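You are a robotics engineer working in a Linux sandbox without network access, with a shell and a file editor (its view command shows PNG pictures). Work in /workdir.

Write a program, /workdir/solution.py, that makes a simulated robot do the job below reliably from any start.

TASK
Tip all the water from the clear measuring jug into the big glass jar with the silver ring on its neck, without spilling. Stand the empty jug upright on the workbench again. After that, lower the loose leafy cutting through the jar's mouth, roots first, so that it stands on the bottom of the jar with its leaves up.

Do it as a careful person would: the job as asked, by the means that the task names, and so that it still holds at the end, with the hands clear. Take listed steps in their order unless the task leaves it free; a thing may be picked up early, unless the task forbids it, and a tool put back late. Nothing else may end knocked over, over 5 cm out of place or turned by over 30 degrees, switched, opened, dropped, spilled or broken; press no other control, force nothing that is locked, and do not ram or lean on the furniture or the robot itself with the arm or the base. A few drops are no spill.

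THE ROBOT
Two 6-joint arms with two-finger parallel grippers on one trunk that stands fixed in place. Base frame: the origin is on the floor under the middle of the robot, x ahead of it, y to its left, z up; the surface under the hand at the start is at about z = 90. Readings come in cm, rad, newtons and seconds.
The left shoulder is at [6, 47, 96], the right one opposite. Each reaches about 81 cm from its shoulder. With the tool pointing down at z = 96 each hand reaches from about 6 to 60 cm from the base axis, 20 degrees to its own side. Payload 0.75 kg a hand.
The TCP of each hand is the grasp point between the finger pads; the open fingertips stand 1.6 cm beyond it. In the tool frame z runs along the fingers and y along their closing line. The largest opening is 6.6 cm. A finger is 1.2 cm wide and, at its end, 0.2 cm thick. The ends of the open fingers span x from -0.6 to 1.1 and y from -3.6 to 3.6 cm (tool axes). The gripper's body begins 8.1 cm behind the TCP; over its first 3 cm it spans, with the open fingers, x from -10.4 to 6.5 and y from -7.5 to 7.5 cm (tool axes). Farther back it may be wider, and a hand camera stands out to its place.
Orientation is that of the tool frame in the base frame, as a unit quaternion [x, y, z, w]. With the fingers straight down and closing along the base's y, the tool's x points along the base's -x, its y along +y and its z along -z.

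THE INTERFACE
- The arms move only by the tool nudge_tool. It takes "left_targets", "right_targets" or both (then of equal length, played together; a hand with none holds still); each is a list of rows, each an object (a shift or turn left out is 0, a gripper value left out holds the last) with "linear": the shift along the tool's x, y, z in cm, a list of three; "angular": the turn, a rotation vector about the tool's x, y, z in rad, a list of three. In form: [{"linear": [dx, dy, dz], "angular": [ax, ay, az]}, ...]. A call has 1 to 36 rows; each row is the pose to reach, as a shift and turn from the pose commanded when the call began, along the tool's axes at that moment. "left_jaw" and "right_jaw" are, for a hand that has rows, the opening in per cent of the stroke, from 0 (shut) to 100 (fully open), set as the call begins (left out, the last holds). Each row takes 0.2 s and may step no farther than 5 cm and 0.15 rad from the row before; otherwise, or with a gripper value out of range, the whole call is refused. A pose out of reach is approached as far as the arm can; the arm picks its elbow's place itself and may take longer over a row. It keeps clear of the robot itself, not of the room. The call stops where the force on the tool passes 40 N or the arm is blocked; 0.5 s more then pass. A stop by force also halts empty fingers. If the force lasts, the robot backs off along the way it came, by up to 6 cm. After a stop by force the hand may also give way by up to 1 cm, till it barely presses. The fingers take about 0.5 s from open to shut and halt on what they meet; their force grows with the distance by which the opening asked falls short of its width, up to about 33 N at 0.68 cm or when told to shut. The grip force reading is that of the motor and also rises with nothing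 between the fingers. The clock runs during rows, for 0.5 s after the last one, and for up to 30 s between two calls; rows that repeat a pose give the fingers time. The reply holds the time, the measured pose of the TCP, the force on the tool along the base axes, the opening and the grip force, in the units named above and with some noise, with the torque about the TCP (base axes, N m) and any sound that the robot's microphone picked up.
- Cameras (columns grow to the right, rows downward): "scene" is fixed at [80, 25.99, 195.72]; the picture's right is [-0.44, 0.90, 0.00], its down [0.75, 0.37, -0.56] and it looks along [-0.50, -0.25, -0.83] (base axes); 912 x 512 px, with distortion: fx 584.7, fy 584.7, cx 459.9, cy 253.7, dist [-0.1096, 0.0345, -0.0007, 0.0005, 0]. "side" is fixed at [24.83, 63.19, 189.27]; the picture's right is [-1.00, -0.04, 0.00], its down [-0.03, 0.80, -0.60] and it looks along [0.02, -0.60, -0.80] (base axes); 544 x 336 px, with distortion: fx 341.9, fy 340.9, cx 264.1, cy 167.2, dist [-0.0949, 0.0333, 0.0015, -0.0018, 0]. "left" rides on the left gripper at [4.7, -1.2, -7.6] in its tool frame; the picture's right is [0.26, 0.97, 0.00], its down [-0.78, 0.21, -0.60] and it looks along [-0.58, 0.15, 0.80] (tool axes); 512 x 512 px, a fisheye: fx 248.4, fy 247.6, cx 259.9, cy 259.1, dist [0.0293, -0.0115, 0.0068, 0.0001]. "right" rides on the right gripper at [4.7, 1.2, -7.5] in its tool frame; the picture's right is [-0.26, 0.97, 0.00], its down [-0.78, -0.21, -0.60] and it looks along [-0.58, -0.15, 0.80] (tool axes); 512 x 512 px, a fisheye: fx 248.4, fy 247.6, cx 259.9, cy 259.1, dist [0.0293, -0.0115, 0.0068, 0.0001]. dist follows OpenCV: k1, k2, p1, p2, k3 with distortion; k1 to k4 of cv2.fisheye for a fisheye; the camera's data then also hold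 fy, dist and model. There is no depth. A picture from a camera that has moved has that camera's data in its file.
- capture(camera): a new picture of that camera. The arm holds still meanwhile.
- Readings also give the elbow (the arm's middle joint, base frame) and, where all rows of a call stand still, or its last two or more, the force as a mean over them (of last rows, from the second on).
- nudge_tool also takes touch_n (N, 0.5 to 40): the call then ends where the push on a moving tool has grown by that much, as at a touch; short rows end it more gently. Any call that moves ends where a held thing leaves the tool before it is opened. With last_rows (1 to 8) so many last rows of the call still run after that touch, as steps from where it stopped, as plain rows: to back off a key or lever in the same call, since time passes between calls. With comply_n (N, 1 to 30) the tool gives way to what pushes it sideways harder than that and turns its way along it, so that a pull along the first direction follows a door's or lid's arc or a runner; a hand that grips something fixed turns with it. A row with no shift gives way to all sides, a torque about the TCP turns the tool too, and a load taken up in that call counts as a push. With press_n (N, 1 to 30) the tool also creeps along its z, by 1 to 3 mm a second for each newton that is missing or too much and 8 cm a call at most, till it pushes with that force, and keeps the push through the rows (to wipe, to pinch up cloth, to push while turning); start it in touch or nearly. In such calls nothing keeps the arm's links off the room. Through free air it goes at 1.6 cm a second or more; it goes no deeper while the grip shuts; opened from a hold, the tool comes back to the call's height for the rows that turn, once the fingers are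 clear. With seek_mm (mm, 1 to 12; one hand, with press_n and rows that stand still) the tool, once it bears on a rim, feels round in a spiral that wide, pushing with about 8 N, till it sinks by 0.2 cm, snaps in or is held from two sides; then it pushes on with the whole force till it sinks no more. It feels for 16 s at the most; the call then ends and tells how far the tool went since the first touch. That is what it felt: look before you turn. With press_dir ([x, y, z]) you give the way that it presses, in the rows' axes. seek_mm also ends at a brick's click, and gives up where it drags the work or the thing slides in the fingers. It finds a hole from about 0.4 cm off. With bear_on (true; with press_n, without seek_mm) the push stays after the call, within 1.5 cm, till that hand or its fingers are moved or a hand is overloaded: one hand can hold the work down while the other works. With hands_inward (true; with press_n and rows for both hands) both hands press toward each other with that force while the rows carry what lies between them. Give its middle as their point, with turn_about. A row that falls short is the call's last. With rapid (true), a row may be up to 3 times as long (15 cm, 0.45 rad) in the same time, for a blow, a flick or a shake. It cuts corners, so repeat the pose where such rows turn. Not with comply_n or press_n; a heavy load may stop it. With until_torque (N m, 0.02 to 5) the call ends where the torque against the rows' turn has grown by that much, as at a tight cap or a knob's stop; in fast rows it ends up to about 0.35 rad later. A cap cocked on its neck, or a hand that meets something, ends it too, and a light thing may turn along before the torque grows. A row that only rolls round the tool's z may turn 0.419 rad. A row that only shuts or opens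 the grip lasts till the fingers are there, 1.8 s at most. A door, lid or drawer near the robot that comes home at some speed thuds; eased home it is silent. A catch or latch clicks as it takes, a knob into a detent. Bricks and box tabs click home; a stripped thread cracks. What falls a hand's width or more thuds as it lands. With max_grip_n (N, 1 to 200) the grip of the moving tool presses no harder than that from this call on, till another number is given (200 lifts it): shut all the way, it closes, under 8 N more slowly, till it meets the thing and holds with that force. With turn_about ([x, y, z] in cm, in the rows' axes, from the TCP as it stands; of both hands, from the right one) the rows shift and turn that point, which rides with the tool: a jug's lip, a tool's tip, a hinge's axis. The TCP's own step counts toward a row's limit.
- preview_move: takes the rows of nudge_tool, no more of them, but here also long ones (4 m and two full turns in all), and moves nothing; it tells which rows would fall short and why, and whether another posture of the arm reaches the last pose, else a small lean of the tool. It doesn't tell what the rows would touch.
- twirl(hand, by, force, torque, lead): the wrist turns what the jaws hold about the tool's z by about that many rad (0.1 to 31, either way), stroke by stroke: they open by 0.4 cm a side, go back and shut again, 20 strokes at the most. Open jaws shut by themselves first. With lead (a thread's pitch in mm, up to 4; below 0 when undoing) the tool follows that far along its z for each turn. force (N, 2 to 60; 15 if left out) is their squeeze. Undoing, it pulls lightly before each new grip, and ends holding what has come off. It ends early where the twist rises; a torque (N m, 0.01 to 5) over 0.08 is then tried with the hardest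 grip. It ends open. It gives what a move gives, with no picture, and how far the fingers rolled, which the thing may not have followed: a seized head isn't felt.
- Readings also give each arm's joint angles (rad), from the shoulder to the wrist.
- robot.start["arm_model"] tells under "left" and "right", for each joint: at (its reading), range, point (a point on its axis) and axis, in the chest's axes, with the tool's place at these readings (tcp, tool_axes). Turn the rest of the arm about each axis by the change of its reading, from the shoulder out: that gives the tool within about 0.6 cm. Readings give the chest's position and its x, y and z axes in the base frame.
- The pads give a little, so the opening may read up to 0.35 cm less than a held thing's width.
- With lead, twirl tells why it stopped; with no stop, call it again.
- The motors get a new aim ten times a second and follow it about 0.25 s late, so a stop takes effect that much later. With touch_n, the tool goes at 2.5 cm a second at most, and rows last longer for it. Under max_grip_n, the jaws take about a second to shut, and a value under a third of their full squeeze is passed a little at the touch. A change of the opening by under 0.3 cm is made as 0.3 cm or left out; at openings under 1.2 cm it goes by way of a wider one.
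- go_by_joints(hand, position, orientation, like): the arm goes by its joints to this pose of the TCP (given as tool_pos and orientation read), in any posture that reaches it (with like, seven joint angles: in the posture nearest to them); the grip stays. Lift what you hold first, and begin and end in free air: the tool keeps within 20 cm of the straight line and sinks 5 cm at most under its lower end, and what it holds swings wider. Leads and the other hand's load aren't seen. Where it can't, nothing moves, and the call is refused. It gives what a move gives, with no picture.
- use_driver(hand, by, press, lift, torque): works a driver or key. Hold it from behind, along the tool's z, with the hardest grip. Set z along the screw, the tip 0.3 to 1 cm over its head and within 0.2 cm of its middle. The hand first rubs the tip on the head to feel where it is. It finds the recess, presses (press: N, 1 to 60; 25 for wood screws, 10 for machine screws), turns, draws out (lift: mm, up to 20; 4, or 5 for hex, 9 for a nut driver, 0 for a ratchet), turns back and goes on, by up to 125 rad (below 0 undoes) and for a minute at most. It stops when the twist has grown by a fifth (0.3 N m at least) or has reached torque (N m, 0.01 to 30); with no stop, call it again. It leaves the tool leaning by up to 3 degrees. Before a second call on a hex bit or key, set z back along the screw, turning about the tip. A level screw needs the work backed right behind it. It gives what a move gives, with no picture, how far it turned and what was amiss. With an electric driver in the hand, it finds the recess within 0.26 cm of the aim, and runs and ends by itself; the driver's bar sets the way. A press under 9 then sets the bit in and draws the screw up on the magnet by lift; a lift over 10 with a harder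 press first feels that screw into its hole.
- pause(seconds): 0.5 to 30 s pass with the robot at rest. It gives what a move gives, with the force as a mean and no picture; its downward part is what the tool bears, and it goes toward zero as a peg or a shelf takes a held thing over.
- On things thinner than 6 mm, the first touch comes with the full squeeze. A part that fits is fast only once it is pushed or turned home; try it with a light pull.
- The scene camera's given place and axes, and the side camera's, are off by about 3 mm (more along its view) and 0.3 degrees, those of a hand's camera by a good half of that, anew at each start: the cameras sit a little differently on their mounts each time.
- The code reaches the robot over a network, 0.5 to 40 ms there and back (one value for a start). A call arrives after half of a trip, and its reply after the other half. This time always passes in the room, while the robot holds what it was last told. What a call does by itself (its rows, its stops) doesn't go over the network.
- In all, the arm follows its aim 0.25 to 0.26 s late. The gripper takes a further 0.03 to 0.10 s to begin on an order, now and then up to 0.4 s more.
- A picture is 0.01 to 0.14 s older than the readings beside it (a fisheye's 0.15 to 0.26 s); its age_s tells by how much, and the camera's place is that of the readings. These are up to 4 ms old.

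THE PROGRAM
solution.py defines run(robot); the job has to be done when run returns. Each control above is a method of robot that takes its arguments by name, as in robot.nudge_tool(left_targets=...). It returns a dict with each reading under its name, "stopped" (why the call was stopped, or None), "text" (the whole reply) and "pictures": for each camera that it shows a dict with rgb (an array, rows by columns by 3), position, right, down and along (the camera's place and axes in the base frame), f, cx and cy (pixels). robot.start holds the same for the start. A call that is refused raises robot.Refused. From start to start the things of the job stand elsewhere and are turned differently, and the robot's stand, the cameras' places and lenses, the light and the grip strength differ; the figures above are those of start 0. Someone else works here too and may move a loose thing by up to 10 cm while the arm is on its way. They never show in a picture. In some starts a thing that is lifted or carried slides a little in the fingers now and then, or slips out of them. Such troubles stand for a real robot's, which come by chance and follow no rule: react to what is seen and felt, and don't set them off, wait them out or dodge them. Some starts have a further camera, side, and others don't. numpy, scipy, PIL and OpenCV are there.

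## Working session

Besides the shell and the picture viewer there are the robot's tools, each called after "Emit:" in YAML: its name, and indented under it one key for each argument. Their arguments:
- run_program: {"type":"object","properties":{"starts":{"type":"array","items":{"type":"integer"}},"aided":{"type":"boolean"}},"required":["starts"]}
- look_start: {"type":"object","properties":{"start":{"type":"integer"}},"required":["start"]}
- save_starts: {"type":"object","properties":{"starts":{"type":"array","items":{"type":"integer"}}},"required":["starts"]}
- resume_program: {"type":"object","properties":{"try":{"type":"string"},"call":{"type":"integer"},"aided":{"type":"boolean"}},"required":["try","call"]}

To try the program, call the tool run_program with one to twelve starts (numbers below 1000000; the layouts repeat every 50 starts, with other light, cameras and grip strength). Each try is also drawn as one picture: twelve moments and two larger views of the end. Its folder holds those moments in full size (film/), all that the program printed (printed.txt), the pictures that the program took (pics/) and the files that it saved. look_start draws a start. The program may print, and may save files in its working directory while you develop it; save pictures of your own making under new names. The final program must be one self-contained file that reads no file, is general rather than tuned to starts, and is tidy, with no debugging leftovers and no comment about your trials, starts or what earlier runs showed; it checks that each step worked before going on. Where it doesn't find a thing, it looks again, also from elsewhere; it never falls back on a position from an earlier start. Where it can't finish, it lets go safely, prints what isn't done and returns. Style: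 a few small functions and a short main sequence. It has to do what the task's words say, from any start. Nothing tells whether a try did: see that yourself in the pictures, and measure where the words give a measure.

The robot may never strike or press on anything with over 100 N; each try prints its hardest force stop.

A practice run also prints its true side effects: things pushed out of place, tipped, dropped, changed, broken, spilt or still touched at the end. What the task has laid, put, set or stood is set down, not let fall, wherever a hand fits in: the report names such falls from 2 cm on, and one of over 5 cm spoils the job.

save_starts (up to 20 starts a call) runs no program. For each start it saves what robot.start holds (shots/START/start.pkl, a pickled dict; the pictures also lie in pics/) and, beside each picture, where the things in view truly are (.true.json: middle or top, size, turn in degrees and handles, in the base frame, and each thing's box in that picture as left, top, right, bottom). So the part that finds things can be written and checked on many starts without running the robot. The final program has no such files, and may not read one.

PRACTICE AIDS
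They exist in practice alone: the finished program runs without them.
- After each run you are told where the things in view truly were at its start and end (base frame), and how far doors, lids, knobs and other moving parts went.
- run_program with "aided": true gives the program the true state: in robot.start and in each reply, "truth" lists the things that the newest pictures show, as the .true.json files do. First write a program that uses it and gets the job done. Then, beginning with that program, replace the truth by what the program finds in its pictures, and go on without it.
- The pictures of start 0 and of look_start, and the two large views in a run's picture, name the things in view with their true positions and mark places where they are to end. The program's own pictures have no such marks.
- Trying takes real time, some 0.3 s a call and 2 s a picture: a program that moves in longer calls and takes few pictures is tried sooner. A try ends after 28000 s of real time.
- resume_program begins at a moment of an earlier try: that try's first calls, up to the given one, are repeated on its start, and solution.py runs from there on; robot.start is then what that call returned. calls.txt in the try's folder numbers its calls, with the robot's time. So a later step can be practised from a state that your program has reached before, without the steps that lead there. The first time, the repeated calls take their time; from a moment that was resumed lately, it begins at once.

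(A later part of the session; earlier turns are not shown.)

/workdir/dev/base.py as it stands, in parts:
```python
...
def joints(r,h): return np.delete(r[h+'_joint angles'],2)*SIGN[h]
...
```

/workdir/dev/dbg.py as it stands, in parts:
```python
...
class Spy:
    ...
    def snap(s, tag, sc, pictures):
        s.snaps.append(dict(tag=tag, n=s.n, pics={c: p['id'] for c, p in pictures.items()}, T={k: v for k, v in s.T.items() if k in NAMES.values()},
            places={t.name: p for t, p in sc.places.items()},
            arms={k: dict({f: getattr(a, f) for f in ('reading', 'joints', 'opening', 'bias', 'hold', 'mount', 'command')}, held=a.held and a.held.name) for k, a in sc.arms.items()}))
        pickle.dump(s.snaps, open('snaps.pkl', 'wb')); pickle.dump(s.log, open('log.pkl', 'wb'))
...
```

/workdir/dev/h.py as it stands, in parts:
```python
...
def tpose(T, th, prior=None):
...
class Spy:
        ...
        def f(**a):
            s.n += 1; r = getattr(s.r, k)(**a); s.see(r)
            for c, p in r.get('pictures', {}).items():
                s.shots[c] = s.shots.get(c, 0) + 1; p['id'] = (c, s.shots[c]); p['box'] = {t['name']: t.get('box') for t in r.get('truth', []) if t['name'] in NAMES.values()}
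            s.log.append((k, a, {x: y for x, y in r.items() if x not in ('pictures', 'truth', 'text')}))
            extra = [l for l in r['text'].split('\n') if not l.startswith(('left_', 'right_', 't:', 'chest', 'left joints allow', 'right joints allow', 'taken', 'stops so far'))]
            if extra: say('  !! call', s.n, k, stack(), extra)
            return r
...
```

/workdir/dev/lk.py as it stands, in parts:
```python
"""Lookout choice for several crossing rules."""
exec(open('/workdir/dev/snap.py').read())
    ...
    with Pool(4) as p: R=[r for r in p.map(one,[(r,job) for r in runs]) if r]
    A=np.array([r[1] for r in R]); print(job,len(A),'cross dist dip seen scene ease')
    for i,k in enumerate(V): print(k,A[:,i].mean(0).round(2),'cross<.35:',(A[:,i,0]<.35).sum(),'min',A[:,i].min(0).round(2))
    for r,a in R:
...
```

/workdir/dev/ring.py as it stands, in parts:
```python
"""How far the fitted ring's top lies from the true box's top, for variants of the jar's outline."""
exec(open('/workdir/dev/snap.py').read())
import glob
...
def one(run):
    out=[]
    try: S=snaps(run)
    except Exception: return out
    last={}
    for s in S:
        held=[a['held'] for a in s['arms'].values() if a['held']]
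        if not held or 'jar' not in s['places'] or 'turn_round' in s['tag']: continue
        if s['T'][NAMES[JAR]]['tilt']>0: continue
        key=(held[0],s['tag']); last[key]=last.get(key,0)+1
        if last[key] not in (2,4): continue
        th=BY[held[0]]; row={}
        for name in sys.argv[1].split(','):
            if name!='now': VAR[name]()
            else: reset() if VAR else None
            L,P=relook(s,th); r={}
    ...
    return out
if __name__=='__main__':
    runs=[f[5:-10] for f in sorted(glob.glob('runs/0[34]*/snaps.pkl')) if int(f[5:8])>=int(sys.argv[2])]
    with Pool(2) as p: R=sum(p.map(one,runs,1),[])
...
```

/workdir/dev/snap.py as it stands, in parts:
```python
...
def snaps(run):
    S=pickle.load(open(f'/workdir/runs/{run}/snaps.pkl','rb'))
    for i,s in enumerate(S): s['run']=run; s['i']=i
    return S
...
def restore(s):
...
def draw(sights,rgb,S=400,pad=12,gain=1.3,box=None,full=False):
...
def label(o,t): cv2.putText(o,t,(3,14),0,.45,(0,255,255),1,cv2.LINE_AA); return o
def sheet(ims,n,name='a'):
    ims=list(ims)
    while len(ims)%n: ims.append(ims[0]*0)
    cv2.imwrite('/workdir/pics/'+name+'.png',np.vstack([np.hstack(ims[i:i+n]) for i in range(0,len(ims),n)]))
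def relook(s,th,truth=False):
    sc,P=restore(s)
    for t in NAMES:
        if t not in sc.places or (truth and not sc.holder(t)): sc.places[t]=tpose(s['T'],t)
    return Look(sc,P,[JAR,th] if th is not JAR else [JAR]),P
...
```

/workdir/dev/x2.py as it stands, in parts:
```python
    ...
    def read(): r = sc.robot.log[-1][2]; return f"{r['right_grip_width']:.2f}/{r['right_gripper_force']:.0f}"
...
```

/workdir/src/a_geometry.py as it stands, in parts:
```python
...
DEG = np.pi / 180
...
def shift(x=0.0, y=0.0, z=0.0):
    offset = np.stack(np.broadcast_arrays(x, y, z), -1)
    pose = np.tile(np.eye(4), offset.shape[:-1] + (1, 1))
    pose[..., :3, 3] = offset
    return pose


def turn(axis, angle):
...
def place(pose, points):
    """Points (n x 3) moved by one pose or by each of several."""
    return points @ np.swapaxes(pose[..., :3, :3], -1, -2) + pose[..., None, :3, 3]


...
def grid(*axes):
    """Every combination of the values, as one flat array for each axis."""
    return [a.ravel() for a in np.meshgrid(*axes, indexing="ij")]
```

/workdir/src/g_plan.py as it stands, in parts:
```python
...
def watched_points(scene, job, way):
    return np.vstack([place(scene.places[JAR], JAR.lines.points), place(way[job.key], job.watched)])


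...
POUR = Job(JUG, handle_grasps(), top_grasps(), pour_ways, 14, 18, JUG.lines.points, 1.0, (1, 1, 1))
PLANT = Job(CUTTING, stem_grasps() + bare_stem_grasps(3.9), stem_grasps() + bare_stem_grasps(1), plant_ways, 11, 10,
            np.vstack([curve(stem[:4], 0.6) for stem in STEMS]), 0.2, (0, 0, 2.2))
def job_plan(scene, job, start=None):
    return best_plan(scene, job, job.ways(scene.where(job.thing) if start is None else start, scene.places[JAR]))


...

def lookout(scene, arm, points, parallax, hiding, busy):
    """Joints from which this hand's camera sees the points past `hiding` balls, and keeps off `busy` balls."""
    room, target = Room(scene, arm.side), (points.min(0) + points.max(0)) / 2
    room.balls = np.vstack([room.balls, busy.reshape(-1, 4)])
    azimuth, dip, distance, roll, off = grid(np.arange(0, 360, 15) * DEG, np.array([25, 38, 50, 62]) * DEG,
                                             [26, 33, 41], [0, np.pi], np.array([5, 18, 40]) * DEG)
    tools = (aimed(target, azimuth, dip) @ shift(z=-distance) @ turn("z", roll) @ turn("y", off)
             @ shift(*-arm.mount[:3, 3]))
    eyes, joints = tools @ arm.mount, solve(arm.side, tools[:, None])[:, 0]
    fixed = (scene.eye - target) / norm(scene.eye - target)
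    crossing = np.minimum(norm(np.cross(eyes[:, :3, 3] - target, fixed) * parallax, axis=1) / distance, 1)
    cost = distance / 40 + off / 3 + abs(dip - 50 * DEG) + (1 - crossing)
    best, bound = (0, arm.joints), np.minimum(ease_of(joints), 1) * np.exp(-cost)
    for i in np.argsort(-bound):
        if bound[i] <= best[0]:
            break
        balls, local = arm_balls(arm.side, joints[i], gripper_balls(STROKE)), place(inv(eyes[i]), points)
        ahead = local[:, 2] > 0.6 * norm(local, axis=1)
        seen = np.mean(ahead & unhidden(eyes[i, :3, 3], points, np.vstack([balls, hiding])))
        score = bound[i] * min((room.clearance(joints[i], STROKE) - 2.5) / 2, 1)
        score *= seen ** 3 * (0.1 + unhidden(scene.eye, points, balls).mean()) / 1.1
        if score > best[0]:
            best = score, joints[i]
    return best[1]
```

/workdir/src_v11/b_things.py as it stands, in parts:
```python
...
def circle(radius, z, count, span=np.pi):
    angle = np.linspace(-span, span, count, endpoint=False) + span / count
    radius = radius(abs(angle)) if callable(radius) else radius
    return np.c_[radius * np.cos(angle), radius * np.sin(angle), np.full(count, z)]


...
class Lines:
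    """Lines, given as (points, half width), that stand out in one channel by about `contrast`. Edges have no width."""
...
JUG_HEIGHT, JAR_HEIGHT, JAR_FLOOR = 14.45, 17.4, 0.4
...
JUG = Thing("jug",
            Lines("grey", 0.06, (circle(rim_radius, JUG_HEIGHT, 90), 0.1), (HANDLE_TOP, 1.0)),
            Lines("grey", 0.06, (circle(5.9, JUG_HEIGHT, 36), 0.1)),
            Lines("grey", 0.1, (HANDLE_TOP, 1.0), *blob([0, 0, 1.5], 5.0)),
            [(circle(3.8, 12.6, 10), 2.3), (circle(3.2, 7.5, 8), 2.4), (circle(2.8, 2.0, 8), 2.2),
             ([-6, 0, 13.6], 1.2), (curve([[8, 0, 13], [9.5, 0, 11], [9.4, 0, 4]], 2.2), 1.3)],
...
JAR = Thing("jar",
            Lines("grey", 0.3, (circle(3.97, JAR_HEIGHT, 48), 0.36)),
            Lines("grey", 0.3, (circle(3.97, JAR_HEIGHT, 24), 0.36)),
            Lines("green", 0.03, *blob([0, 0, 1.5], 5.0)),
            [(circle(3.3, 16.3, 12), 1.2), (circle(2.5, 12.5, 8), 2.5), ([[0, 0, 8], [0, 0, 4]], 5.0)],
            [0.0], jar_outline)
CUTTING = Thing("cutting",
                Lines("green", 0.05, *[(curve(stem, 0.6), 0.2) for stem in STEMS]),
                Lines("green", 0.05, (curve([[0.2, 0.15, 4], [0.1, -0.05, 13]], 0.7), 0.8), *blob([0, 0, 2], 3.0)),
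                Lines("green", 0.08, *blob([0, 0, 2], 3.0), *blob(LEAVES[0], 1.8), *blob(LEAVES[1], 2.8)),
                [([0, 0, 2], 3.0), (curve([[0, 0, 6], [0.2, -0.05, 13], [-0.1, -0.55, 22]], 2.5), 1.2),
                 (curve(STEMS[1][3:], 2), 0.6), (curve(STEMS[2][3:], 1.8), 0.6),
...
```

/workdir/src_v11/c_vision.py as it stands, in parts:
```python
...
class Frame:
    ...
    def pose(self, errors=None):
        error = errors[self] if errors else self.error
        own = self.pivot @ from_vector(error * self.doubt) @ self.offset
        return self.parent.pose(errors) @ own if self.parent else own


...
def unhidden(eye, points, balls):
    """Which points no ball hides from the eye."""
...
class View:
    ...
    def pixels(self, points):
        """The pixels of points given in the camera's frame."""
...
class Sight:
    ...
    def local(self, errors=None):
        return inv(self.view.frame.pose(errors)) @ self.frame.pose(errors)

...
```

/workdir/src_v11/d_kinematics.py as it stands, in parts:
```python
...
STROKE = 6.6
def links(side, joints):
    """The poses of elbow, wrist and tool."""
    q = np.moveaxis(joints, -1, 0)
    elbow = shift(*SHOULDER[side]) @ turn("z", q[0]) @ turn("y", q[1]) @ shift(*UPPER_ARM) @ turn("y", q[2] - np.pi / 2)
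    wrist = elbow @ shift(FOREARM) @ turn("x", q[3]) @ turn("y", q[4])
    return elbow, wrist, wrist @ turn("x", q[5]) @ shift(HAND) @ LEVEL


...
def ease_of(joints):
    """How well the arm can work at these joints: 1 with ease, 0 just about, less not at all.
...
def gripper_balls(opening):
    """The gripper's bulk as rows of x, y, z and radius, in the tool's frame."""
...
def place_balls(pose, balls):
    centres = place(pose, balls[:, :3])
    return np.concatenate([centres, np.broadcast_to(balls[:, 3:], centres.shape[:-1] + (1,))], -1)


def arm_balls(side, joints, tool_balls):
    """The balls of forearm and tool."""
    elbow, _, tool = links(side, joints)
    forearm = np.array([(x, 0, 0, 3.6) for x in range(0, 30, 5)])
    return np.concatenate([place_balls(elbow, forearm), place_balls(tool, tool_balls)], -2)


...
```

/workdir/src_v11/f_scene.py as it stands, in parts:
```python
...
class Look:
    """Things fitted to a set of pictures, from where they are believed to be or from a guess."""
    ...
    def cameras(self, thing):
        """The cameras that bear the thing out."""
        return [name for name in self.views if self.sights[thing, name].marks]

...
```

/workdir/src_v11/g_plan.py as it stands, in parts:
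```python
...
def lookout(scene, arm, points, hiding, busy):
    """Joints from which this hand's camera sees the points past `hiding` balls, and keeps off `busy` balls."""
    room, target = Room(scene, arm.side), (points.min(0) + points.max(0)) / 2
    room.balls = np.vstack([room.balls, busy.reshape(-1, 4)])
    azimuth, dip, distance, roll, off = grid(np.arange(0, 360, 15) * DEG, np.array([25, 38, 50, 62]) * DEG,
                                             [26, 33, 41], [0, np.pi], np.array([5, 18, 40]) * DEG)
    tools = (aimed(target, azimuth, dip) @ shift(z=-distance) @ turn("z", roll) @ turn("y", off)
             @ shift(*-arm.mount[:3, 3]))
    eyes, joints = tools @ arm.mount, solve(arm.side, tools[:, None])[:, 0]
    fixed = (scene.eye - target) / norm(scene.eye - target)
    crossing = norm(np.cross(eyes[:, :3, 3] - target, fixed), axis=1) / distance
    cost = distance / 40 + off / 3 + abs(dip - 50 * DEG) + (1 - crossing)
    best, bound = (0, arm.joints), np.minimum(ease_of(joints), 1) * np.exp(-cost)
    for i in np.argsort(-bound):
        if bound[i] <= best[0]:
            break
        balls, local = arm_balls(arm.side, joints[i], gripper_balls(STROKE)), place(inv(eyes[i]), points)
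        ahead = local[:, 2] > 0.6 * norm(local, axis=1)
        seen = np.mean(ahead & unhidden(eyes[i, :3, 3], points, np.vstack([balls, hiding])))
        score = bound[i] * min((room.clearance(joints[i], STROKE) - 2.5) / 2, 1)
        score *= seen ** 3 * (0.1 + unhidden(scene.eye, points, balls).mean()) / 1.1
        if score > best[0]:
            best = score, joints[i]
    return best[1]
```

```bash
cd /workdir && cat > dev/lk2.py <<'E'
"""Lookout choice for several crossing rules."""
exec(open('/workdir/dev/snap.py').read())
import glob,re
from multiprocessing import Pool
src=open('/workdir/src/g_plan.py').read(); src=src[src.index('def lookout'):]
OLD="np.minimum(norm(np.cross(eyes[:, :3, 3] - target, fixed) * parallax, axis=1) / distance, 1)"
def variant(expr):
    g=dict(globals()); exec(src.replace(OLD,expr),g); return g['lookout']
H="abs(np.sin(azimuth - np.arctan2(fixed[1], fixed[0])))"
V={'old':variant("norm(np.cross(eyes[:, :3, 3] - target, fixed), axis=1) / distance"),'z2.2':variant(OLD),
   'h1':variant(H),'h1.3':variant(f"np.minimum(1.3*{H},1)"),
   'mix':variant(f"0.5*{H}+0.5*norm(np.cross(eyes[:, :3, 3] - target, fixed), axis=1) / distance")}
def one(a):
    run,job=a; job=dict(pour=POUR,plant=PLANT)[job]
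    try: S=[s for s in snaps(run) if any(x['held']==job.thing.name for x in s['arms'].values()) and 'turn_round' not in s['tag'] and 'fetch' in s['tag']]
    except Exception: return
    if not S: return
    sc,P=restore(S[0]); sc.tried=[]; plan=job_plan(sc,job)
    if not plan.score: return
    other,points=sc.other(plan.arm),watched_points(sc,job,plan.way)
    working=arm_balls(plan.arm.side,plan.joints[1:],gripper_balls(1)); busy=np.concatenate([working,place_balls(plan.way,job.thing.balls)],1)
    out=[]; tg=(points.min(0)+points.max(0))/2; f=(sc.eye-tg)[:2]; f/=norm(f)
    for k,fn in V.items():
        q=fn(sc,other,points,job.parallax,working[job.key],busy); eye=(links(other.side,q)[2]@other.mount)[:3,3]; d=eye-tg; h=d[:2]/norm(d[:2])
        balls=arm_balls(other.side,q,gripper_balls(STROKE))
        out.append([abs(h[0]*f[1]-h[1]*f[0]),norm(d),np.arcsin(d[2]/norm(d))/DEG,unhidden(eye,points,np.vstack([balls,working[job.key]])).mean(),unhidden(sc.eye,points,balls).mean(),min(ease_of(q),1)])
    return run,np.array(out)
runs=[f[5:-10] for f in sorted(glob.glob('runs/0[34]*/snaps.pkl')) if int(f[5:8]) in (34,36,38,39,40,44,46,47)]
if __name__=='__main__':
  for job in sys.argv[1:]:
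    with Pool(2) as p: R=[r for r in p.map(one,[(r,job) for r in runs]) if r]
    A=np.array([r[1] for r in R]); print(job,len(A),'cross dist dip seen scene ease')
    for i,k in enumerate(V): print(k,A[:,i].mean(0).round(2),'cross<.35:',(A[:,i,0]<.35).sum(),'dip<30:',(A[:,i,2]<30).sum(),'dist>38',(A[:,i,1]>38).sum(),'min',A[:,i].min(0).round(2))
    for r,a in R:
        if a[:,0].min()<.35 or a[:,2].min()<30: print(r,*[f'{x[0]:.2f}/{x[1]:.0f}/{x[2]:.0f}/{x[3]:.1f}' for x in a])
E
time python dev/lk2.py plant
```

```text
plant 51 cross dist dip seen scene ease
old [ 0.71 28.88 37.1   1.    1.    0.99] cross<.35: 9 dip<30: 10 dist>38 7 min [ 0.06 26.   25.    1.    1.    0.83]
z2.2 [ 0.82 29.78 34.37  1.    1.    1.  ] cross<.35: 0 dip<30: 17 dist>38 11 min [ 0.54 26.   25.    1.    1.    0.94]
h1 [ 0.83 29.78 37.35  1.    1.    0.99] cross<.35: 0 dip<30: 9 dist>38 11 min [ 0.49 26.   25.    1.    1.    0.87]
h1.3 [ 0.82 29.92 38.08  1.    1.    0.99] cross<.35: 0 dip<30: 8 dist>38 11 min [ 0.53 26.   25.    1.    1.    0.87]
mix [ 0.78 29.47 37.61  1.    1.    0.99] cross<.35: 5 dip<30: 8 dist>38 9 min [ 0.06 26.   25.    1.    1.    0.87]
034_start75 0.19/26/50/1.0 0.83/26/38/1.0 0.83/26/38/1.0 0.83/26/38/1.0 0.83/26/38/1.0
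034_start78 0.20/41/38/1.0 0.55/41/25/1.0 0.55/41/38/1.0 0.75/41/25/1.0 0.32/41/38/1.0
038_start32 0.06/33/38/1.0 0.75/41/25/1.0 0.75/41/38/1.0 0.75/41/38/1.0 0.06/33/38/1.0
039_start113 0.72/26/38/1.0 0.88/26/25/1.0 0.72/26/38/1.0 0.72/26/38/1.0 0.72/26/38/1.0
039_start115 0.53/26/38/1.0 0.73/26/25/1.0 0.53/26/38/1.0 0.53/26/38/1.0 0.53/26/38/1.0
039_start119 0.28/33/38/1.0 0.73/41/25/1.0 0.88/41/25/1.0 0.73/41/38/1.0 0.73/41/38/1.0
039_start120 0.93/26/25/1.0 0.80/33/38/1.0 0.93/26/25/1.0 0.80/33/38/1.0 0.93/26/25/1.0
039_start121 0.21/41/38/1.0 0.54/41/25/1.0 0.54/41/38/1.0 0.54/41/38/1.0 0.21/41/38/1.0
040_start125 0.24/26/50/1.0 0.86/26/38/1.0 0.86/26/38/1.0 0.86/26/38/1.0 0.86/26/38/1.0
040_start126 0.89/26/25/1.0 0.89/26/25/1.0 0.89/26/25/1.0 0.89/26/25/1.0 0.89/26/25/1.0
040_start128 0.21/41/38/1.0 0.54/41/25/1.0 0.54/41/38/1.0 0.74/41/25/1.0 0.30/41/38/1.0
044_start159 0.81/41/25/1.0 0.99/41/25/1.0 0.99/41/25/1.0 0.99/41/25/1.0 0.99/41/25/1.0
044_start163 0.70/26/25/1.0 0.70/26/25/1.0 0.49/26/38/1.0 0.70/26/25/1.0 0.70/26/25/1.0
044_start166 0.96/26/25/1.0 0.86/33/38/1.0 0.96/26/25/1.0 0.86/33/38/1.0 0.96/26/25/1.0
044_start176 0.84/26/25/1.0 0.84/26/25/1.0 0.84/26/25/1.0 0.84/26/25/1.0 0.84/26/25/1.0
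044_start179 0.43/26/25/1.0 0.76/33/25/1.0 0.57/33/38/1.0 0.76/33/25/1.0 0.57/33/38/1.0
044_start187 0.80/26/25/1.0 0.80/26/25/1.0 0.93/33/50/1.0 0.80/33/50/1.0 0.93/33/50/1.0
044_start200 0.43/41/38/1.0 0.82/41/38/1.0 0.94/41/25/1.0 0.82/41/38/1.0 0.94/41/25/1.0
046_start99 0.55/26/38/1.0 0.66/26/25/1.0 0.55/26/38/1.0 0.55/26/38/1.0 0.55/26/38/1.0
047_start169 0.37/33/25/1.0 0.78/41/25/1.0 0.92/41/25/1.0 0.78/41/38/1.0 0.78/41/38/1.0
047_start82 0.09/33/38/1.0 0.77/41/38/1.0 0.77/41/38/1.0 0.77/41/38/1.0 0.09/33/38/1.0
047_start94 0.10/41/38/1.0 0.64/41/25/1.0 0.64/41/25/1.0 0.64/41/25/1.0 0.41/41/25/1.0
047_start98 0.99/26/25/1.0 0.80/26/38/1.0 0.93/33/38/1.0 0.80/26/38/1.0 0.93/33/38/1.0
047_start99 0.55/26/38/1.0 0.66/26/25/1.0 0.55/26/38/1.0 0.55/26/38/1.0 0.55/26/38/1.0
real	0m5.897s
user	0m8.532s
sys	0m0.377s
```

```bash
cd /workdir && python - <<'E'
exec(open('dev/snap.py').read())
import glob
ims=[]
runs=[f[5:-10] for f in sorted(glob.glob('runs/0[34]*/snaps.pkl')) if int(f[5:8]) in (39,40,44,46,47)]
for run in runs:
    S=[s for s in snaps(run) if s['tag']=='plant' and any(a['held'] for a in s['arms'].values())]
    if not S: continue
    s=S[0]; c=[k for k,a in s['arms'].items() if not a['held']][0]
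    L,P=relook(s,CUTTING); X=L.sights[JAR,c]; eye=inv(X.local())[:3,3]-[0,0,JAR_HEIGHT]
    ims.append(label(draw([X],P[c]['rgb'],200,pad=14,gain=1),f"{run[:3]}/{run[9:]} {X.support:.2f} {norm(eye):.0f}/{np.arcsin(eye[2]/norm(eye))/DEG:.0f}"))
print(len(ims)); sheet(ims[:40],8)
E
```

```text
40
```

View /workdir/pics/a.png

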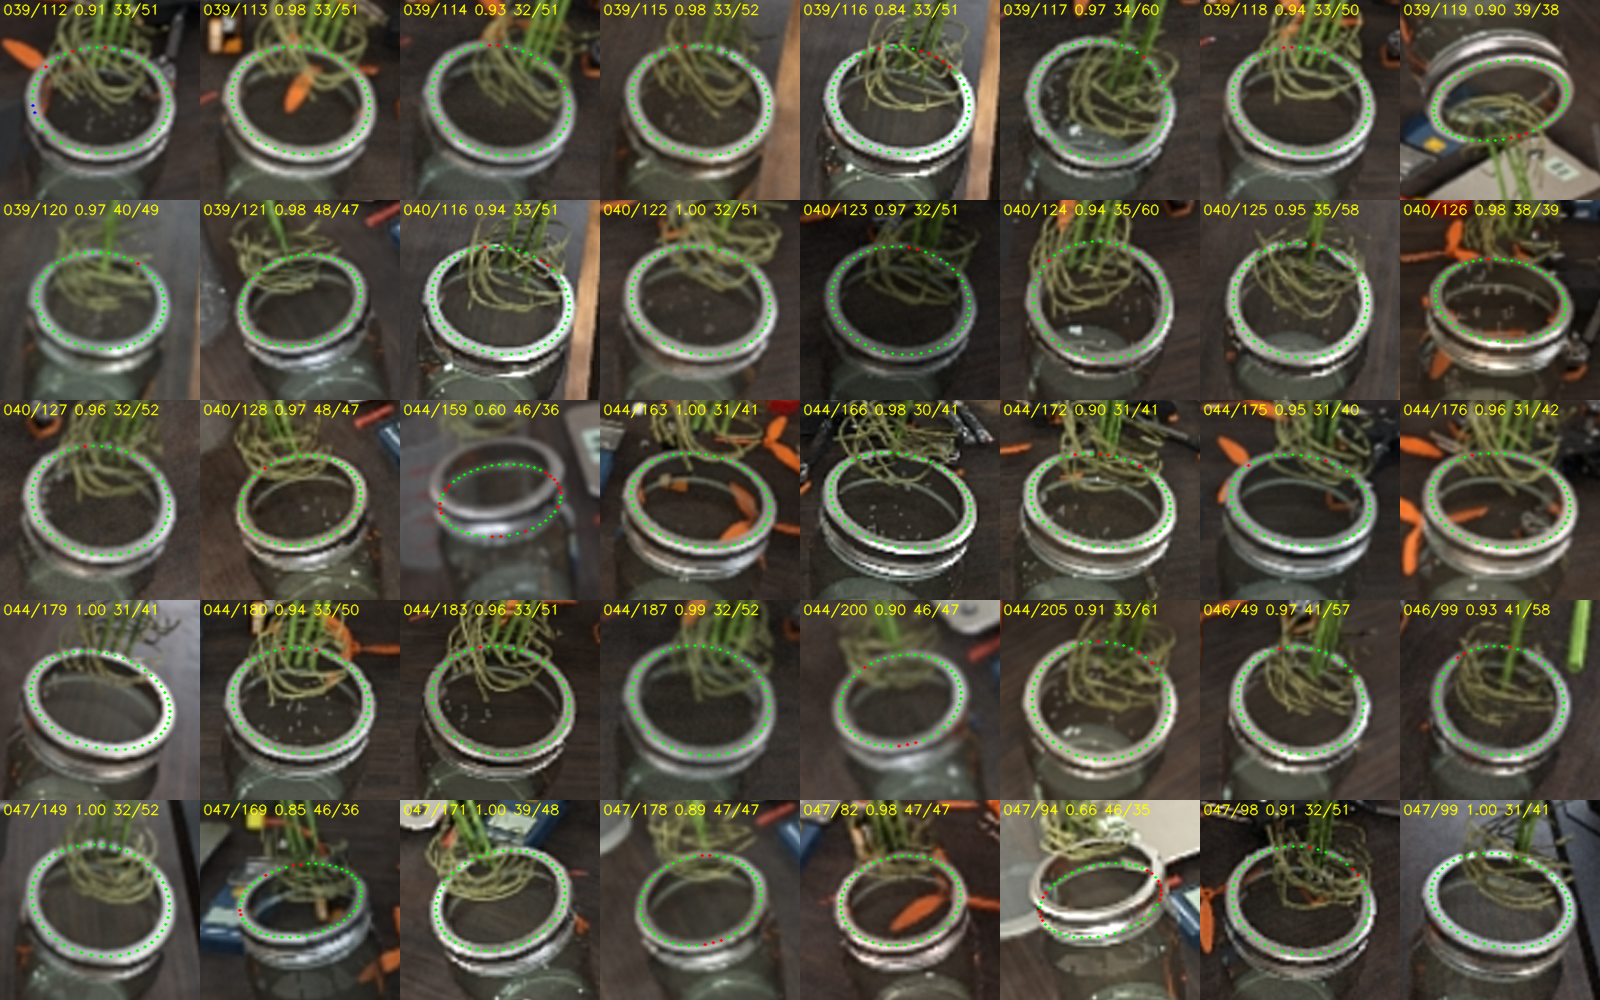

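```bash
cd /workdir && cat > dev/ringset.py <<'E'
"""Collect looks at the jar, for ring studies."""
exec(open('/workdir/dev/snap.py').read())
import glob
runs=[f[5:-10] for f in sorted(glob.glob('runs/0[34]*/snaps.pkl')) if int(f[5:8]) in (39,40,44,46,47)]
rs,zs=np.arange(3.2,5.0,.1),np.arange(14.4,17.8,.1)
acc={k:[] for k in ('far','near')}
for run in runs:
    if run in ('044_start159','047_start94'): continue
    S=[s for s in snaps(run) if 'fetch' in s['tag'] and any(a['held']=='cutting' for a in s['arms'].values()) and 'turn' not in s['tag']]
    if len(S)<2: continue
    s=S[1]; c=[k for k,a in s['arms'].items() if not a['held']][0]
    L,P=relook(s,CUTTING)
    for cam in c,'scene':
        X=L.sights[JAR,cam]
        if X.support<.85 or X.shown<.9: continue
        eye=inv(X.local())[:3,3]; el=np.arctan2(eye[2]-JAR_HEIGHT,np.hypot(*eye[:2]))/DEG
        if el>56: continue
        f=np.arctan2(eye[1],eye[0])
        for k,a in ('near',f),('far',f+np.pi):
            M=np.zeros((len(zs),len(rs)))
            for i,z in enumerate(zs):
                for j,r in enumerate(rs):
                    u=X.view.pixels(place(X.local()@turn('z',a),circle(r,z,20,55*DEG))).astype(np.float32)
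                    M[i,j]=cv2.remap(X.view.maps['grey'],u[None],None,cv2.INTER_LINEAR).mean()
            acc[k].append((cam=='scene',el,M))
pickle.dump((rs,zs,acc),open('dev/ringset.pkl','wb'))
import matplotlib; matplotlib.use('Agg'); import matplotlib.pyplot as plt
fig,ax=plt.subplots(2,3,figsize=(15,9))
for i,k in enumerate(acc):
    for j,(name,sel) in enumerate([('hand<45',lambda a: not a[0] and a[1]<45),('hand>45',lambda a: not a[0] and a[1]>=45),('scene',lambda a:a[0])]):
        for a in acc[k]:
            if sel(a): ax[i,j].plot(zs,a[2][:,np.argmin(abs(rs-3.97))]-a[2].max(),lw=.6)
        ax[i,j].set_title(k+' '+name); ax[i,j].grid()
plt.savefig('pics/a.png',dpi=80)
E
python dev/ringset.py 2>&1 | tail -3
```

```text
    import matplotlib; matplotlib.use('Agg'); import matplotlib.pyplot as plt
    ^^^^^^^^^^^^^^^^^
ModuleNotFoundError: No module named 'matplotlib'
```

View /workdir/pics/a.png

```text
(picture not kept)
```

```bash
cd /workdir && python - <<'E'
import pickle,numpy as np
np.set_printoptions(precision=2,suppress=True,linewidth=250)
rs,zs,acc=pickle.load(open('dev/ringset.pkl','rb'))
j=np.argmin(abs(rs-3.97))
print('z',zs[::2])
for k in acc:
    for name,sel in [('hand<40',lambda a: not a[0] and a[1]<40),('hand40-45',lambda a: not a[0] and 40<=a[1]<45),('hand>45',lambda a: not a[0] and a[1]>=45),('scene',lambda a:a[0])]:
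        A=np.array([a[2][:,j]-a[2].max() for a in acc[k] if sel(a)])
        if len(A):
            pk=[zs[:22][a[:22].argmax()] for a in A]
            print(k,name,len(A),A.mean(0)[::2],'peak',np.percentile(pk,[10,50,90]))
E
```

```text
z [14.4 14.6 14.8 15.  15.2 15.4 15.6 15.8 16.  16.2 16.4 16.6 16.8 17.  17.2 17.4 17.6]
far hand<40 2 [-0.79 -0.72 -0.58 -0.42 -0.35 -0.44 -0.59 -0.72 -0.81 -0.85 -0.86 -0.83 -0.68 -0.39 -0.1  -0.01 -0.15] peak [15.2 15.2 15.2]
far hand40-45 7 [-0.98 -0.94 -0.84 -0.66 -0.55 -0.63 -0.82 -1.   -1.12 -1.17 -1.18 -1.15 -0.97 -0.56 -0.14 -0.01 -0.21] peak [15.16 15.2  15.24]
far hand>45 19 [-1.05 -0.97 -0.85 -0.71 -0.63 -0.68 -0.82 -0.98 -1.1  -1.15 -1.11 -0.93 -0.61 -0.26 -0.05 -0.01 -0.14] peak [15.2 15.2 15.3]
far scene 30 [-0.98 -0.95 -0.86 -0.75 -0.69 -0.72 -0.85 -1.02 -1.16 -1.22 -1.18 -1.   -0.69 -0.33 -0.07 -0.01 -0.13] peak [15.2 15.2 15.3]
near hand<40 2 [-0.92 -0.76 -0.57 -0.42 -0.33 -0.26 -0.22 -0.25 -0.34 -0.53 -0.77 -0.82 -0.56 -0.22 -0.04 -0.05 -0.15] peak [15.53 15.65 15.77]
near hand40-45 7 [-0.96 -0.8  -0.64 -0.54 -0.45 -0.37 -0.41 -0.52 -0.66 -0.89 -1.09 -1.   -0.59 -0.2  -0.04 -0.04 -0.09] peak [15.36 15.4  15.5 ]
near hand>45 19 [-0.64 -0.55 -0.48 -0.44 -0.44 -0.49 -0.58 -0.7  -0.8  -0.83 -0.71 -0.47 -0.23 -0.08 -0.02 -0.02 -0.05] peak [14.9  15.1  15.34]
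near scene 30 [-0.86 -0.73 -0.61 -0.54 -0.5  -0.46 -0.49 -0.57 -0.71 -0.87 -0.95 -0.8  -0.49 -0.2  -0.04 -0.01 -0.08] peak [15.2  15.4  15.61]
```

```bash
cd /workdir && cat > dev/ringvar.py <<'E'
_jo=JAR.outline
def reset(): JAR.outline=_jo
def mk(el,n,span,w):
    def outline(eye):
        ring = circle(3.97, JAR_HEIGHT, 48)
        across = np.cross(np.gradient(ring, axis=0), ring - eye)
        lines=[(ring, 0.36 * norm(across[:, :2], axis=1) / norm(across, axis=1))]
        if np.arctan2(eye[2]-JAR_HEIGHT,np.hypot(*eye[:2]))<el*DEG:
            lines.append((place(turn("z", np.arctan2(-eye[1], -eye[0])), circle(3.97, 15.2, n, span*DEG)), w))
        return Lines("grey", 0.2, *lines)
    def on(): JAR.outline=outline
    return on
VAR=dict(a=mk(45,20,55,.12),b=mk(90,20,55,.12),c=mk(45,30,55,.12))
E
python - <<'E'
exec(open('dev/snap.py').read()); exec(open('dev/ringvar.py').read())
for run in '047_start94','044_start159','047_start169':
    S=[s for s in snaps(run) if any(a['held']=='cutting' for a in s['arms'].values()) and 'turn' not in s['tag']][1:7]
    for name in ['now',*VAR]:
        reset() if name=='now' else VAR[name]()
        o=[]
        for s in S:
            c=[k for k,a in s['arms'].items() if not a['held']][0]
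            L,P=relook(s,CUTTING); est=L.frames[CUTTING].pose(); tr=tpose(s['T'],CUTTING,est)
            err=est[:3,3]-L.frames[JAR].pose()[:3,3]-(tr[:3,3]-tpose(s['T'],JAR)[:3,3])
            o.append(f'{L.sights[JAR,c].support:.2f}/{L.sights[JAR,"scene"].support:.2f} {norm(err[:2]):.2f},{err[2]:.1f}')
        print(run,name,' | '.join(o))
E
```

```text
047_start94 now 0.70/1.00 0.82,0.2 | 0.53/1.00 0.55,0.5 | 0.68/1.00 0.82,0.8 | 0.66/1.00 0.82,0.9 | 0.65/0.96 0.83,0.9 | 0.55/0.99 1.01,0.7
047_start94 a 0.80/0.98 0.16,-0.0 | 0.69/0.98 0.13,-0.0 | 0.77/0.92 0.13,-0.1 | 0.73/0.94 0.16,-0.0 | 0.66/0.86 0.19,-0.1 | 0.66/0.84 0.03,-0.1
047_start94 b 0.80/0.98 0.16,-0.0 | 0.69/0.98 0.13,-0.0 | 0.77/0.92 0.13,-0.1 | 0.73/0.94 0.16,-0.0 | 0.66/0.86 0.19,-0.1 | 0.66/0.84 0.03,-0.1
047_start94 c 0.82/0.98 0.14,-0.0 | 0.68/0.97 0.11,-0.0 | 0.80/0.89 0.15,-0.1 | 0.78/0.91 0.17,-0.0 | 0.68/0.84 0.14,-0.0 | 0.66/0.81 0.05,-0.1
044_start159 now 0.92/1.00 0.47,0.4 | 0.91/1.00 0.07,0.1 | 0.69/0.96 0.45,1.0 | 0.60/0.96 0.31,1.0 | 0.60/0.97 0.39,1.0 | 0.77/0.98 0.17,-0.1
044_start159 a 0.90/1.00 0.48,0.4 | 0.90/1.00 0.06,0.1 | 0.82/0.93 0.11,-0.1 | 0.83/0.94 0.18,-0.1 | 0.69/0.97 0.10,-0.1 | 0.62/0.98 0.15,-0.1
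044_start159 b 0.90/0.94 0.47,0.4 | 0.90/0.91 0.11,0.0 | 0.82/0.80 0.08,-0.2 | 0.84/0.80 0.16,-0.1 | 0.69/0.78 0.10,-0.1 | 0.61/0.84 0.11,-0.2
044_start159 c 0.89/1.00 0.47,0.4 | 0.90/1.00 0.07,0.1 | 0.82/0.93 0.10,-0.1 | 0.84/0.93 0.19,-0.1 | 0.68/0.97 0.11,-0.1 | 0.57/0.98 0.13,-0.1
047_start169 now 0.00/1.00 0.19,-0.3 | 0.93/1.00 0.20,-0.1 | 0.81/0.96 0.08,-0.2 | 0.85/0.97 0.10,-0.2 | 0.89/0.97 0.09,-0.2 | 0.86/1.00 0.22,-0.2
047_start169 a 0.00/1.00 0.19,-0.3 | 0.86/1.00 0.21,-0.1 | 0.82/0.97 0.10,-0.2 | 0.82/0.97 0.09,-0.2 | 0.86/0.97 0.15,-0.2 | 0.82/1.00 0.27,-0.2
047_start169 b 0.00/0.96 0.26,-0.2 | 0.88/0.95 0.22,-0.1 | 0.82/0.86 0.10,-0.1 | 0.82/0.84 0.07,-0.2 | 0.86/0.81 0.08,-0.2 | 0.82/0.84 0.21,-0.2
047_start169 c 0.00/1.00 0.19,-0.3 | 0.86/1.00 0.25,-0.1 | 0.81/0.97 0.10,-0.1 | 0.80/0.97 0.10,-0.2 | 0.85/0.97 0.14,-0.2 | 0.81/0.98 0.22,-0.2
```

```bash
cd /workdir && cat > dev/ring2.py <<'E'
"""Jar finding in the surveys, for variants of the jar's outline."""
exec(open('/workdir/dev/snap.py').read()); exec(open('/workdir/dev/ringvar.py').read())
import glob
from multiprocessing import Pool
def one(run):
    out=[]
    S=[s for s in snaps(run) if s['tag'].endswith('survey') and not any(a['held'] for a in s['arms'].values())]
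    for s in (S[0],S[-1]) if S else ():
        row={}
        for name in sys.argv[1].split(','):
            reset() if name=='now' else VAR[name]()
            sc,P=restore(s); tr=tpose(s['T'],JAR)
            L=Look(sc,P,[JAR],shift(.3,-.3)@tr); X=L.sights[JAR,'scene']; eye=inv(X.local())[:3,3]-[0,0,JAR_HEIGHT]
            row[name]=[norm((L.frames[JAR].pose()-tr)[:2,3]),np.arcsin(eye[2]/norm(eye))/DEG,max(x.support for x in L.sights.values()),len(L.cameras(JAR)),*[x.support for x in L.sights.values()]]
        out.append((run,s['i'],row))
    return out
if __name__=='__main__':
    runs=[f[5:-10] for f in sorted(glob.glob('runs/0[34]*/snaps.pkl')) if int(f[5:8])>=int(sys.argv[2])]
    with Pool(2) as p: R=sum(p.map(one,runs,1),[])
    for name in sys.argv[1].split(','):
        A=np.array([r[2][name] for r in R]); print(name,len(A),'err el best cams s l r'); print(np.percentile(A,[0,5,50,95,100],axis=0).round(2), A[:,0].mean())
E
time python dev/ring2.py now,a 39
```

```text
now 124 err el best cams s l r
[[ 0.07 34.52  0.97  2.    0.74  0.    0.  ]
 [ 0.13 36.96  1.    2.    1.    0.5   0.31]
 [ 0.35 47.9   1.    3.    1.    1.    0.72]
 [ 0.99 59.31  1.    3.    1.    1.    1.  ]
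 [ 1.47 60.66  1.    3.    1.    1.    1.  ]] 0.4382952982342742
a 124 err el best cams s l r
[[ 0.03 34.54  0.8   2.    0.69  0.    0.  ]
 [ 0.1  36.95  0.88  2.    0.73  0.64  0.3 ]
 [ 0.37 47.94  1.    3.    1.    0.9   0.6 ]
 [ 0.78 59.25  1.    3.    1.    1.    0.96]
 [ 1.42 60.65  1.    3.    1.    1.    1.  ]] 0.4157330459610503
real	1m25.921s
user	2m41.434s
sys	0m3.861s
```

```bash
cd /workdir && cp dev/ring.pkl dev/ring_now.pkl && time python dev/ring.py a 34 && python - <<'E'
import pickle,numpy as np
from numpy.linalg import norm
np.set_printoptions(precision=2,suppress=True)
A=pickle.load(open('dev/ring_now.pkl','rb')); B=pickle.load(open('dev/ring.pkl','rb'))
for a,b in zip(A,B):
    x,y=a[3]['now'][1],b[3]['a'][1]
    if abs(norm(x)-norm(y))>.15: print(a[:3],x,y)
E
```

```text
a jug 181 err mean 0.381 >.6: 15 >.9: 4
a cutting 257 err mean 0.297 >.6: 18 >.9: 8
('034_start63', 10, 'jug') [-0.09  0.51 -0.8 ] [ 0.    0.16 -0.3 ]
('034_start74', 8, 'jug') [-0.01  0.21 -0.2 ] [-0.23  0.3  -0.29]
('034_start74', 22, 'cutting') [ 0.17 -0.15 -0.26] [ 0.33 -0.38 -0.21]
('035_start102', 11, 'jug') [ 0.08  0.18 -0.07] [-0.33 -0.24 -0.5 ]
('035_start105', 11, 'jug') [ 0.08 -0.13  0.35] [ 0.1   0.85 -0.9 ]
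('038_start32', 6, 'jug') [-0.15  0.02 -0.57] [-0.13  0.05 -0.4 ]
('039_start117', 6, 'jug') [-0.14 -0.33 -0.36] [ 0.01 -0.11 -0.13]
('039_start120', 23, 'cutting') [-0.52  0.32 -0.02] [-0.58  0.3  -0.56]
('039_start121', 12, 'jug') [ 0.19 -0.19  0.01] [ 0.57 -0.21 -0.02]
('040_start124', 6, 'jug') [-0.11  0.04 -0.01] [-0.25  0.1  -0.07]
('040_start124', 22, 'cutting') [-0.35  0.55 -0.19] [-0.48  0.78 -0.5 ]
('040_start128', 12, 'jug') [-0.26  0.22 -0.13] [-0.07  0.02 -0.14]
('040_start129', 28, 'jug') [-0.39  0.58 -0.18] [-0.26  0.27 -0.27]
('041_start168', 7, 'cutting') [0.08 0.24 0.27] [ 0.07  0.06 -0.1 ]
('042_start168', 7, 'cutting') [-0.11  0.17  0.08] [-0.15 -0.04 -0.34]
('043_start168', 16, 'cutting') [-0.02 -0.05 -0.17] [-0.03 -0.13 -0.54]
('044_start159', 13, 'jug') [0.02 0.26 1.17] [ 0.09  0.13 -0.24]
('044_start159', 30, 'cutting') [-0.41  0.19  0.97] [ 0.07 -0.09 -0.13]
('044_start159', 32, 'cutting') [-0.36  0.16  0.98] [-0.04 -0.09 -0.1 ]
('044_start159', 34, 'cutting') [-0.27  0.24  0.92] [-0.11 -0.07 -0.16]
('044_start163', 22, 'cutting') [ 0.   -0.12 -0.05] [ 0.15 -0.25 -0.08]
('044_start166', 8, 'jug') [-0.08  0.16  0.15] [-0.06  0.41  0.47]
('044_start176', 13, 'jug') [ 0.2   0.06 -0.46] [ 0.03 -0.38 -0.57]
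('044_start176', 28, 'cutting') [-0.28  0.41  0.35] [-0.34  0.48  0.5 ]
('044_start180', 12, 'jug') [-0.08  0.15  0.02] [-0.17  0.13 -0.27]
('047_start149', 7, 'cutting') [-0.14  0.49  0.31] [-0.02  0.09 -0.09]
('047_start171', 7, 'cutting') [ 0.87 -0.91 -0.35] [ 0.78 -0.68 -0.38]
('047_start94', 12, 'cutting') [0.49 0.66 0.2 ] [ 0.02 -0.15 -0.03]
('047_start94', 14, 'cutting') [0.53 0.62 0.78] [-0.13  0.04 -0.1 ]
('047_start94', 16, 'cutting') [0.43 0.71 0.89] [ 0.1   0.17 -0.05]
('047_start94', 19, 'cutting') [0.56 0.73 0.82] [-0.03  0.1  -0.05]
real	5m16.884s
user	9m51.025s
sys	0m22.182s
```

```bash
cd /workdir && python - <<'E'
s=open('dev/ringvar.py').read()
s=s.replace("def mk(el,n,span,w):","def mk(el,n,span,w,far=999):").replace("<el*DEG:","<el*DEG and norm(eye)<far:").replace("VAR=dict(","VAR=dict(d=mk(39,20,55,.12,80),")
open('dev/ringvar.py','w').write(s)
E
python dev/ring2.py d 39; time python dev/ring.py d 34 && python - <<'E'
import pickle,numpy as np
from numpy.linalg import norm
np.set_printoptions(precision=2,suppress=True)
A=pickle.load(open('dev/ring_now.pkl','rb')); B=pickle.load(open('dev/ring.pkl','rb'))
for a,b in zip(A,B):
    x,y=a[3]['now'][1],b[3]['d'][1]
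    if abs(norm(x)-norm(y))>.15: print(a[:3],x,y)
E
```

```text
d 124 err el best cams s l r
[[ 0.03 34.58  0.93  2.    0.69  0.    0.  ]
 [ 0.1  36.94  0.99  2.    0.99  0.57  0.3 ]
 [ 0.36 47.94  1.    3.    1.    0.9   0.6 ]
 [ 0.84 59.25  1.    3.    1.    1.    0.96]
 [ 1.42 60.65  1.    3.    1.    1.    1.  ]] 0.41734090670421503
d jug 181 err mean 0.389 >.6: 16 >.9: 4
d cutting 257 err mean 0.297 >.6: 19 >.9: 8
('034_start63', 10, 'jug') [-0.09  0.51 -0.8 ] [ 0.    0.16 -0.3 ]
('034_start74', 8, 'jug') [-0.01  0.21 -0.2 ] [-0.23  0.3  -0.29]
('034_start74', 22, 'cutting') [ 0.17 -0.15 -0.26] [ 0.33 -0.38 -0.21]
('035_start102', 11, 'jug') [ 0.08  0.18 -0.07] [-0.33 -0.24 -0.5 ]
('035_start105', 11, 'jug') [ 0.08 -0.13  0.35] [ 0.1   0.85 -0.9 ]
('038_start32', 6, 'jug') [-0.15  0.02 -0.57] [-0.13  0.05 -0.4 ]
('039_start114', 27, 'cutting') [-0.    0.85  0.2 ] [0.   0.69 0.05]
('039_start120', 23, 'cutting') [-0.52  0.32 -0.02] [-0.58  0.3  -0.56]
('040_start124', 6, 'jug') [-0.11  0.04 -0.01] [-0.25  0.1  -0.07]
('040_start124', 22, 'cutting') [-0.35  0.55 -0.19] [-0.48  0.78 -0.5 ]
('040_start126', 11, 'jug') [-0.11 -0.03 -0.19] [-0.   -0.34 -0.48]
('040_start126', 13, 'jug') [-0.03 -0.24 -0.48] [ 0.04 -0.29 -0.62]
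('041_start162', 7, 'cutting') [0.02 0.26 0.07] [ 0.04 -0.18 -0.44]
('041_start168', 7, 'cutting') [0.08 0.24 0.27] [ 0.07  0.06 -0.1 ]
('042_start162', 7, 'cutting') [0.11 0.28 0.17] [ 0.05 -0.28 -0.51]
('042_start168', 7, 'cutting') [-0.11  0.17  0.08] [-0.15 -0.04 -0.34]
('043_start168', 16, 'cutting') [-0.02 -0.05 -0.17] [-0.03 -0.13 -0.54]
('044_start159', 30, 'cutting') [-0.41  0.19  0.97] [ 0.07 -0.09 -0.13]
('044_start159', 32, 'cutting') [-0.36  0.16  0.98] [-0.04 -0.09 -0.1 ]
('044_start159', 34, 'cutting') [-0.27  0.24  0.92] [-0.11 -0.07 -0.16]
('044_start166', 8, 'jug') [-0.08  0.16  0.15] [-0.06  0.41  0.47]
('044_start176', 13, 'jug') [ 0.2   0.06 -0.46] [ 0.03 -0.38 -0.57]
('044_start176', 28, 'cutting') [-0.28  0.41  0.35] [-0.3   0.53  0.6 ]
('044_start180', 12, 'jug') [-0.08  0.15  0.02] [-0.17  0.13 -0.27]
('047_start149', 7, 'cutting') [-0.14  0.49  0.31] [-0.03  0.12 -0.09]
('047_start94', 12, 'cutting') [0.49 0.66 0.2 ] [ 0.06 -0.12  0.  ]
('047_start94', 14, 'cutting') [0.53 0.62 0.78] [-0.14  0.02 -0.09]
('047_start94', 16, 'cutting') [0.43 0.71 0.89] [ 0.08  0.12 -0.03]
('047_start94', 19, 'cutting') [0.56 0.73 0.82] [-0.03  0.08 -0.04]
real	4m25.143s
user	8m13.573s
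sys	0m18.574s
```

```bash
cd /workdir && python - <<'E'
exec(open('dev/snap.py').read()); exec(open('dev/ringvar.py').read())
ims=[]
for run,i,th in [('035_start105',11,JUG),('040_start126',11,JUG),('041_start162',7,CUTTING),('044_start166',8,JUG),('040_start124',22,CUTTING),('039_start120',23,CUTTING),('035_start102',11,JUG),('044_start176',13,JUG),('034_start74',22,CUTTING)]:
    s=snaps(run)[i]
    VAR['d'](); L,P=relook(s,th); reset(); L0,_=relook(s,th)
    for c in 'left','right':
        X=L.sights[JAR,c]
        if len(X.lines.points)>48 and X.shown>.2:
            eye=inv(X.local())[:3,3]-[0,0,JAR_HEIGHT]
            for Y in L0.sights[JAR,c],X: ims.append(label(draw([Y],P[c]['rgb'],260,pad=16,gain=1.1),f"{run[9:]} {'hold' if s['arms'][c]['held'] else 'look'} {Y.support:.2f} {norm(eye):.0f}/{np.arcsin(eye[2]/norm(eye))/DEG:.0f}"))
sheet(ims,6)
E
```

```text
(no output)
```

View /workdir/pics/a.png

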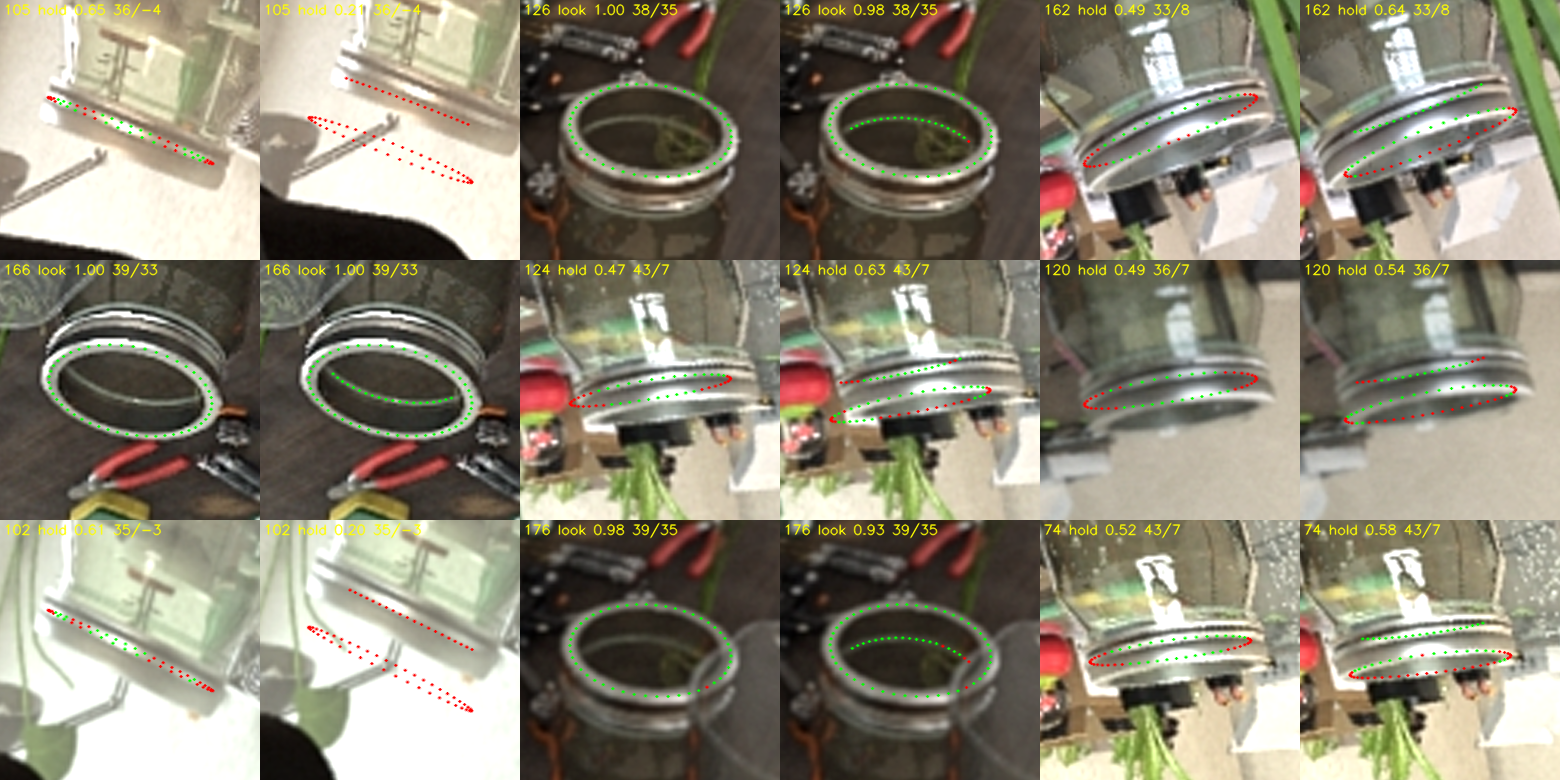

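```bash
cd /workdir && cat > dev/ringvar.py <<'E'
_jo=JAR.outline
def reset(): JAR.outline=_jo
def mk(lo,hi,far,edge):
    def outline(eye):
        ring = circle(3.97, JAR_HEIGHT, 48)
        across = np.cross(np.gradient(ring, axis=0), ring - eye)
        lines=[(ring, 0.36 * norm(across[:, :2], axis=1) / norm(across, axis=1))]
        el=np.arctan2(eye[2]-JAR_HEIGHT,np.hypot(*eye[:2]))/DEG
        if lo<el<hi and norm(eye)<far:
            lines.append((place(turn("z", np.arctan2(-eye[1], -eye[0])), circle(3.97, 15.2, 20, 55*DEG)), .12))
        return Lines("grey", 0.2 if el>edge else 99, *lines)
    def on(): JAR.outline=outline
    return on
VAR=dict(e=mk(25,42,80,-99),f=mk(25,42,80,14))
E
time timeout 575 python dev/ring.py e,f 34
```

```text
e jug 181 err mean 0.380 >.6: 13 >.9: 4
e cutting 257 err mean 0.298 >.6: 18 >.9: 7
f jug 181 err mean 0.385 >.6: 14 >.9: 4
f cutting 257 err mean 0.291 >.6: 17 >.9: 7
real	9m9.451s
user	17m9.175s
sys	0m36.829s
```

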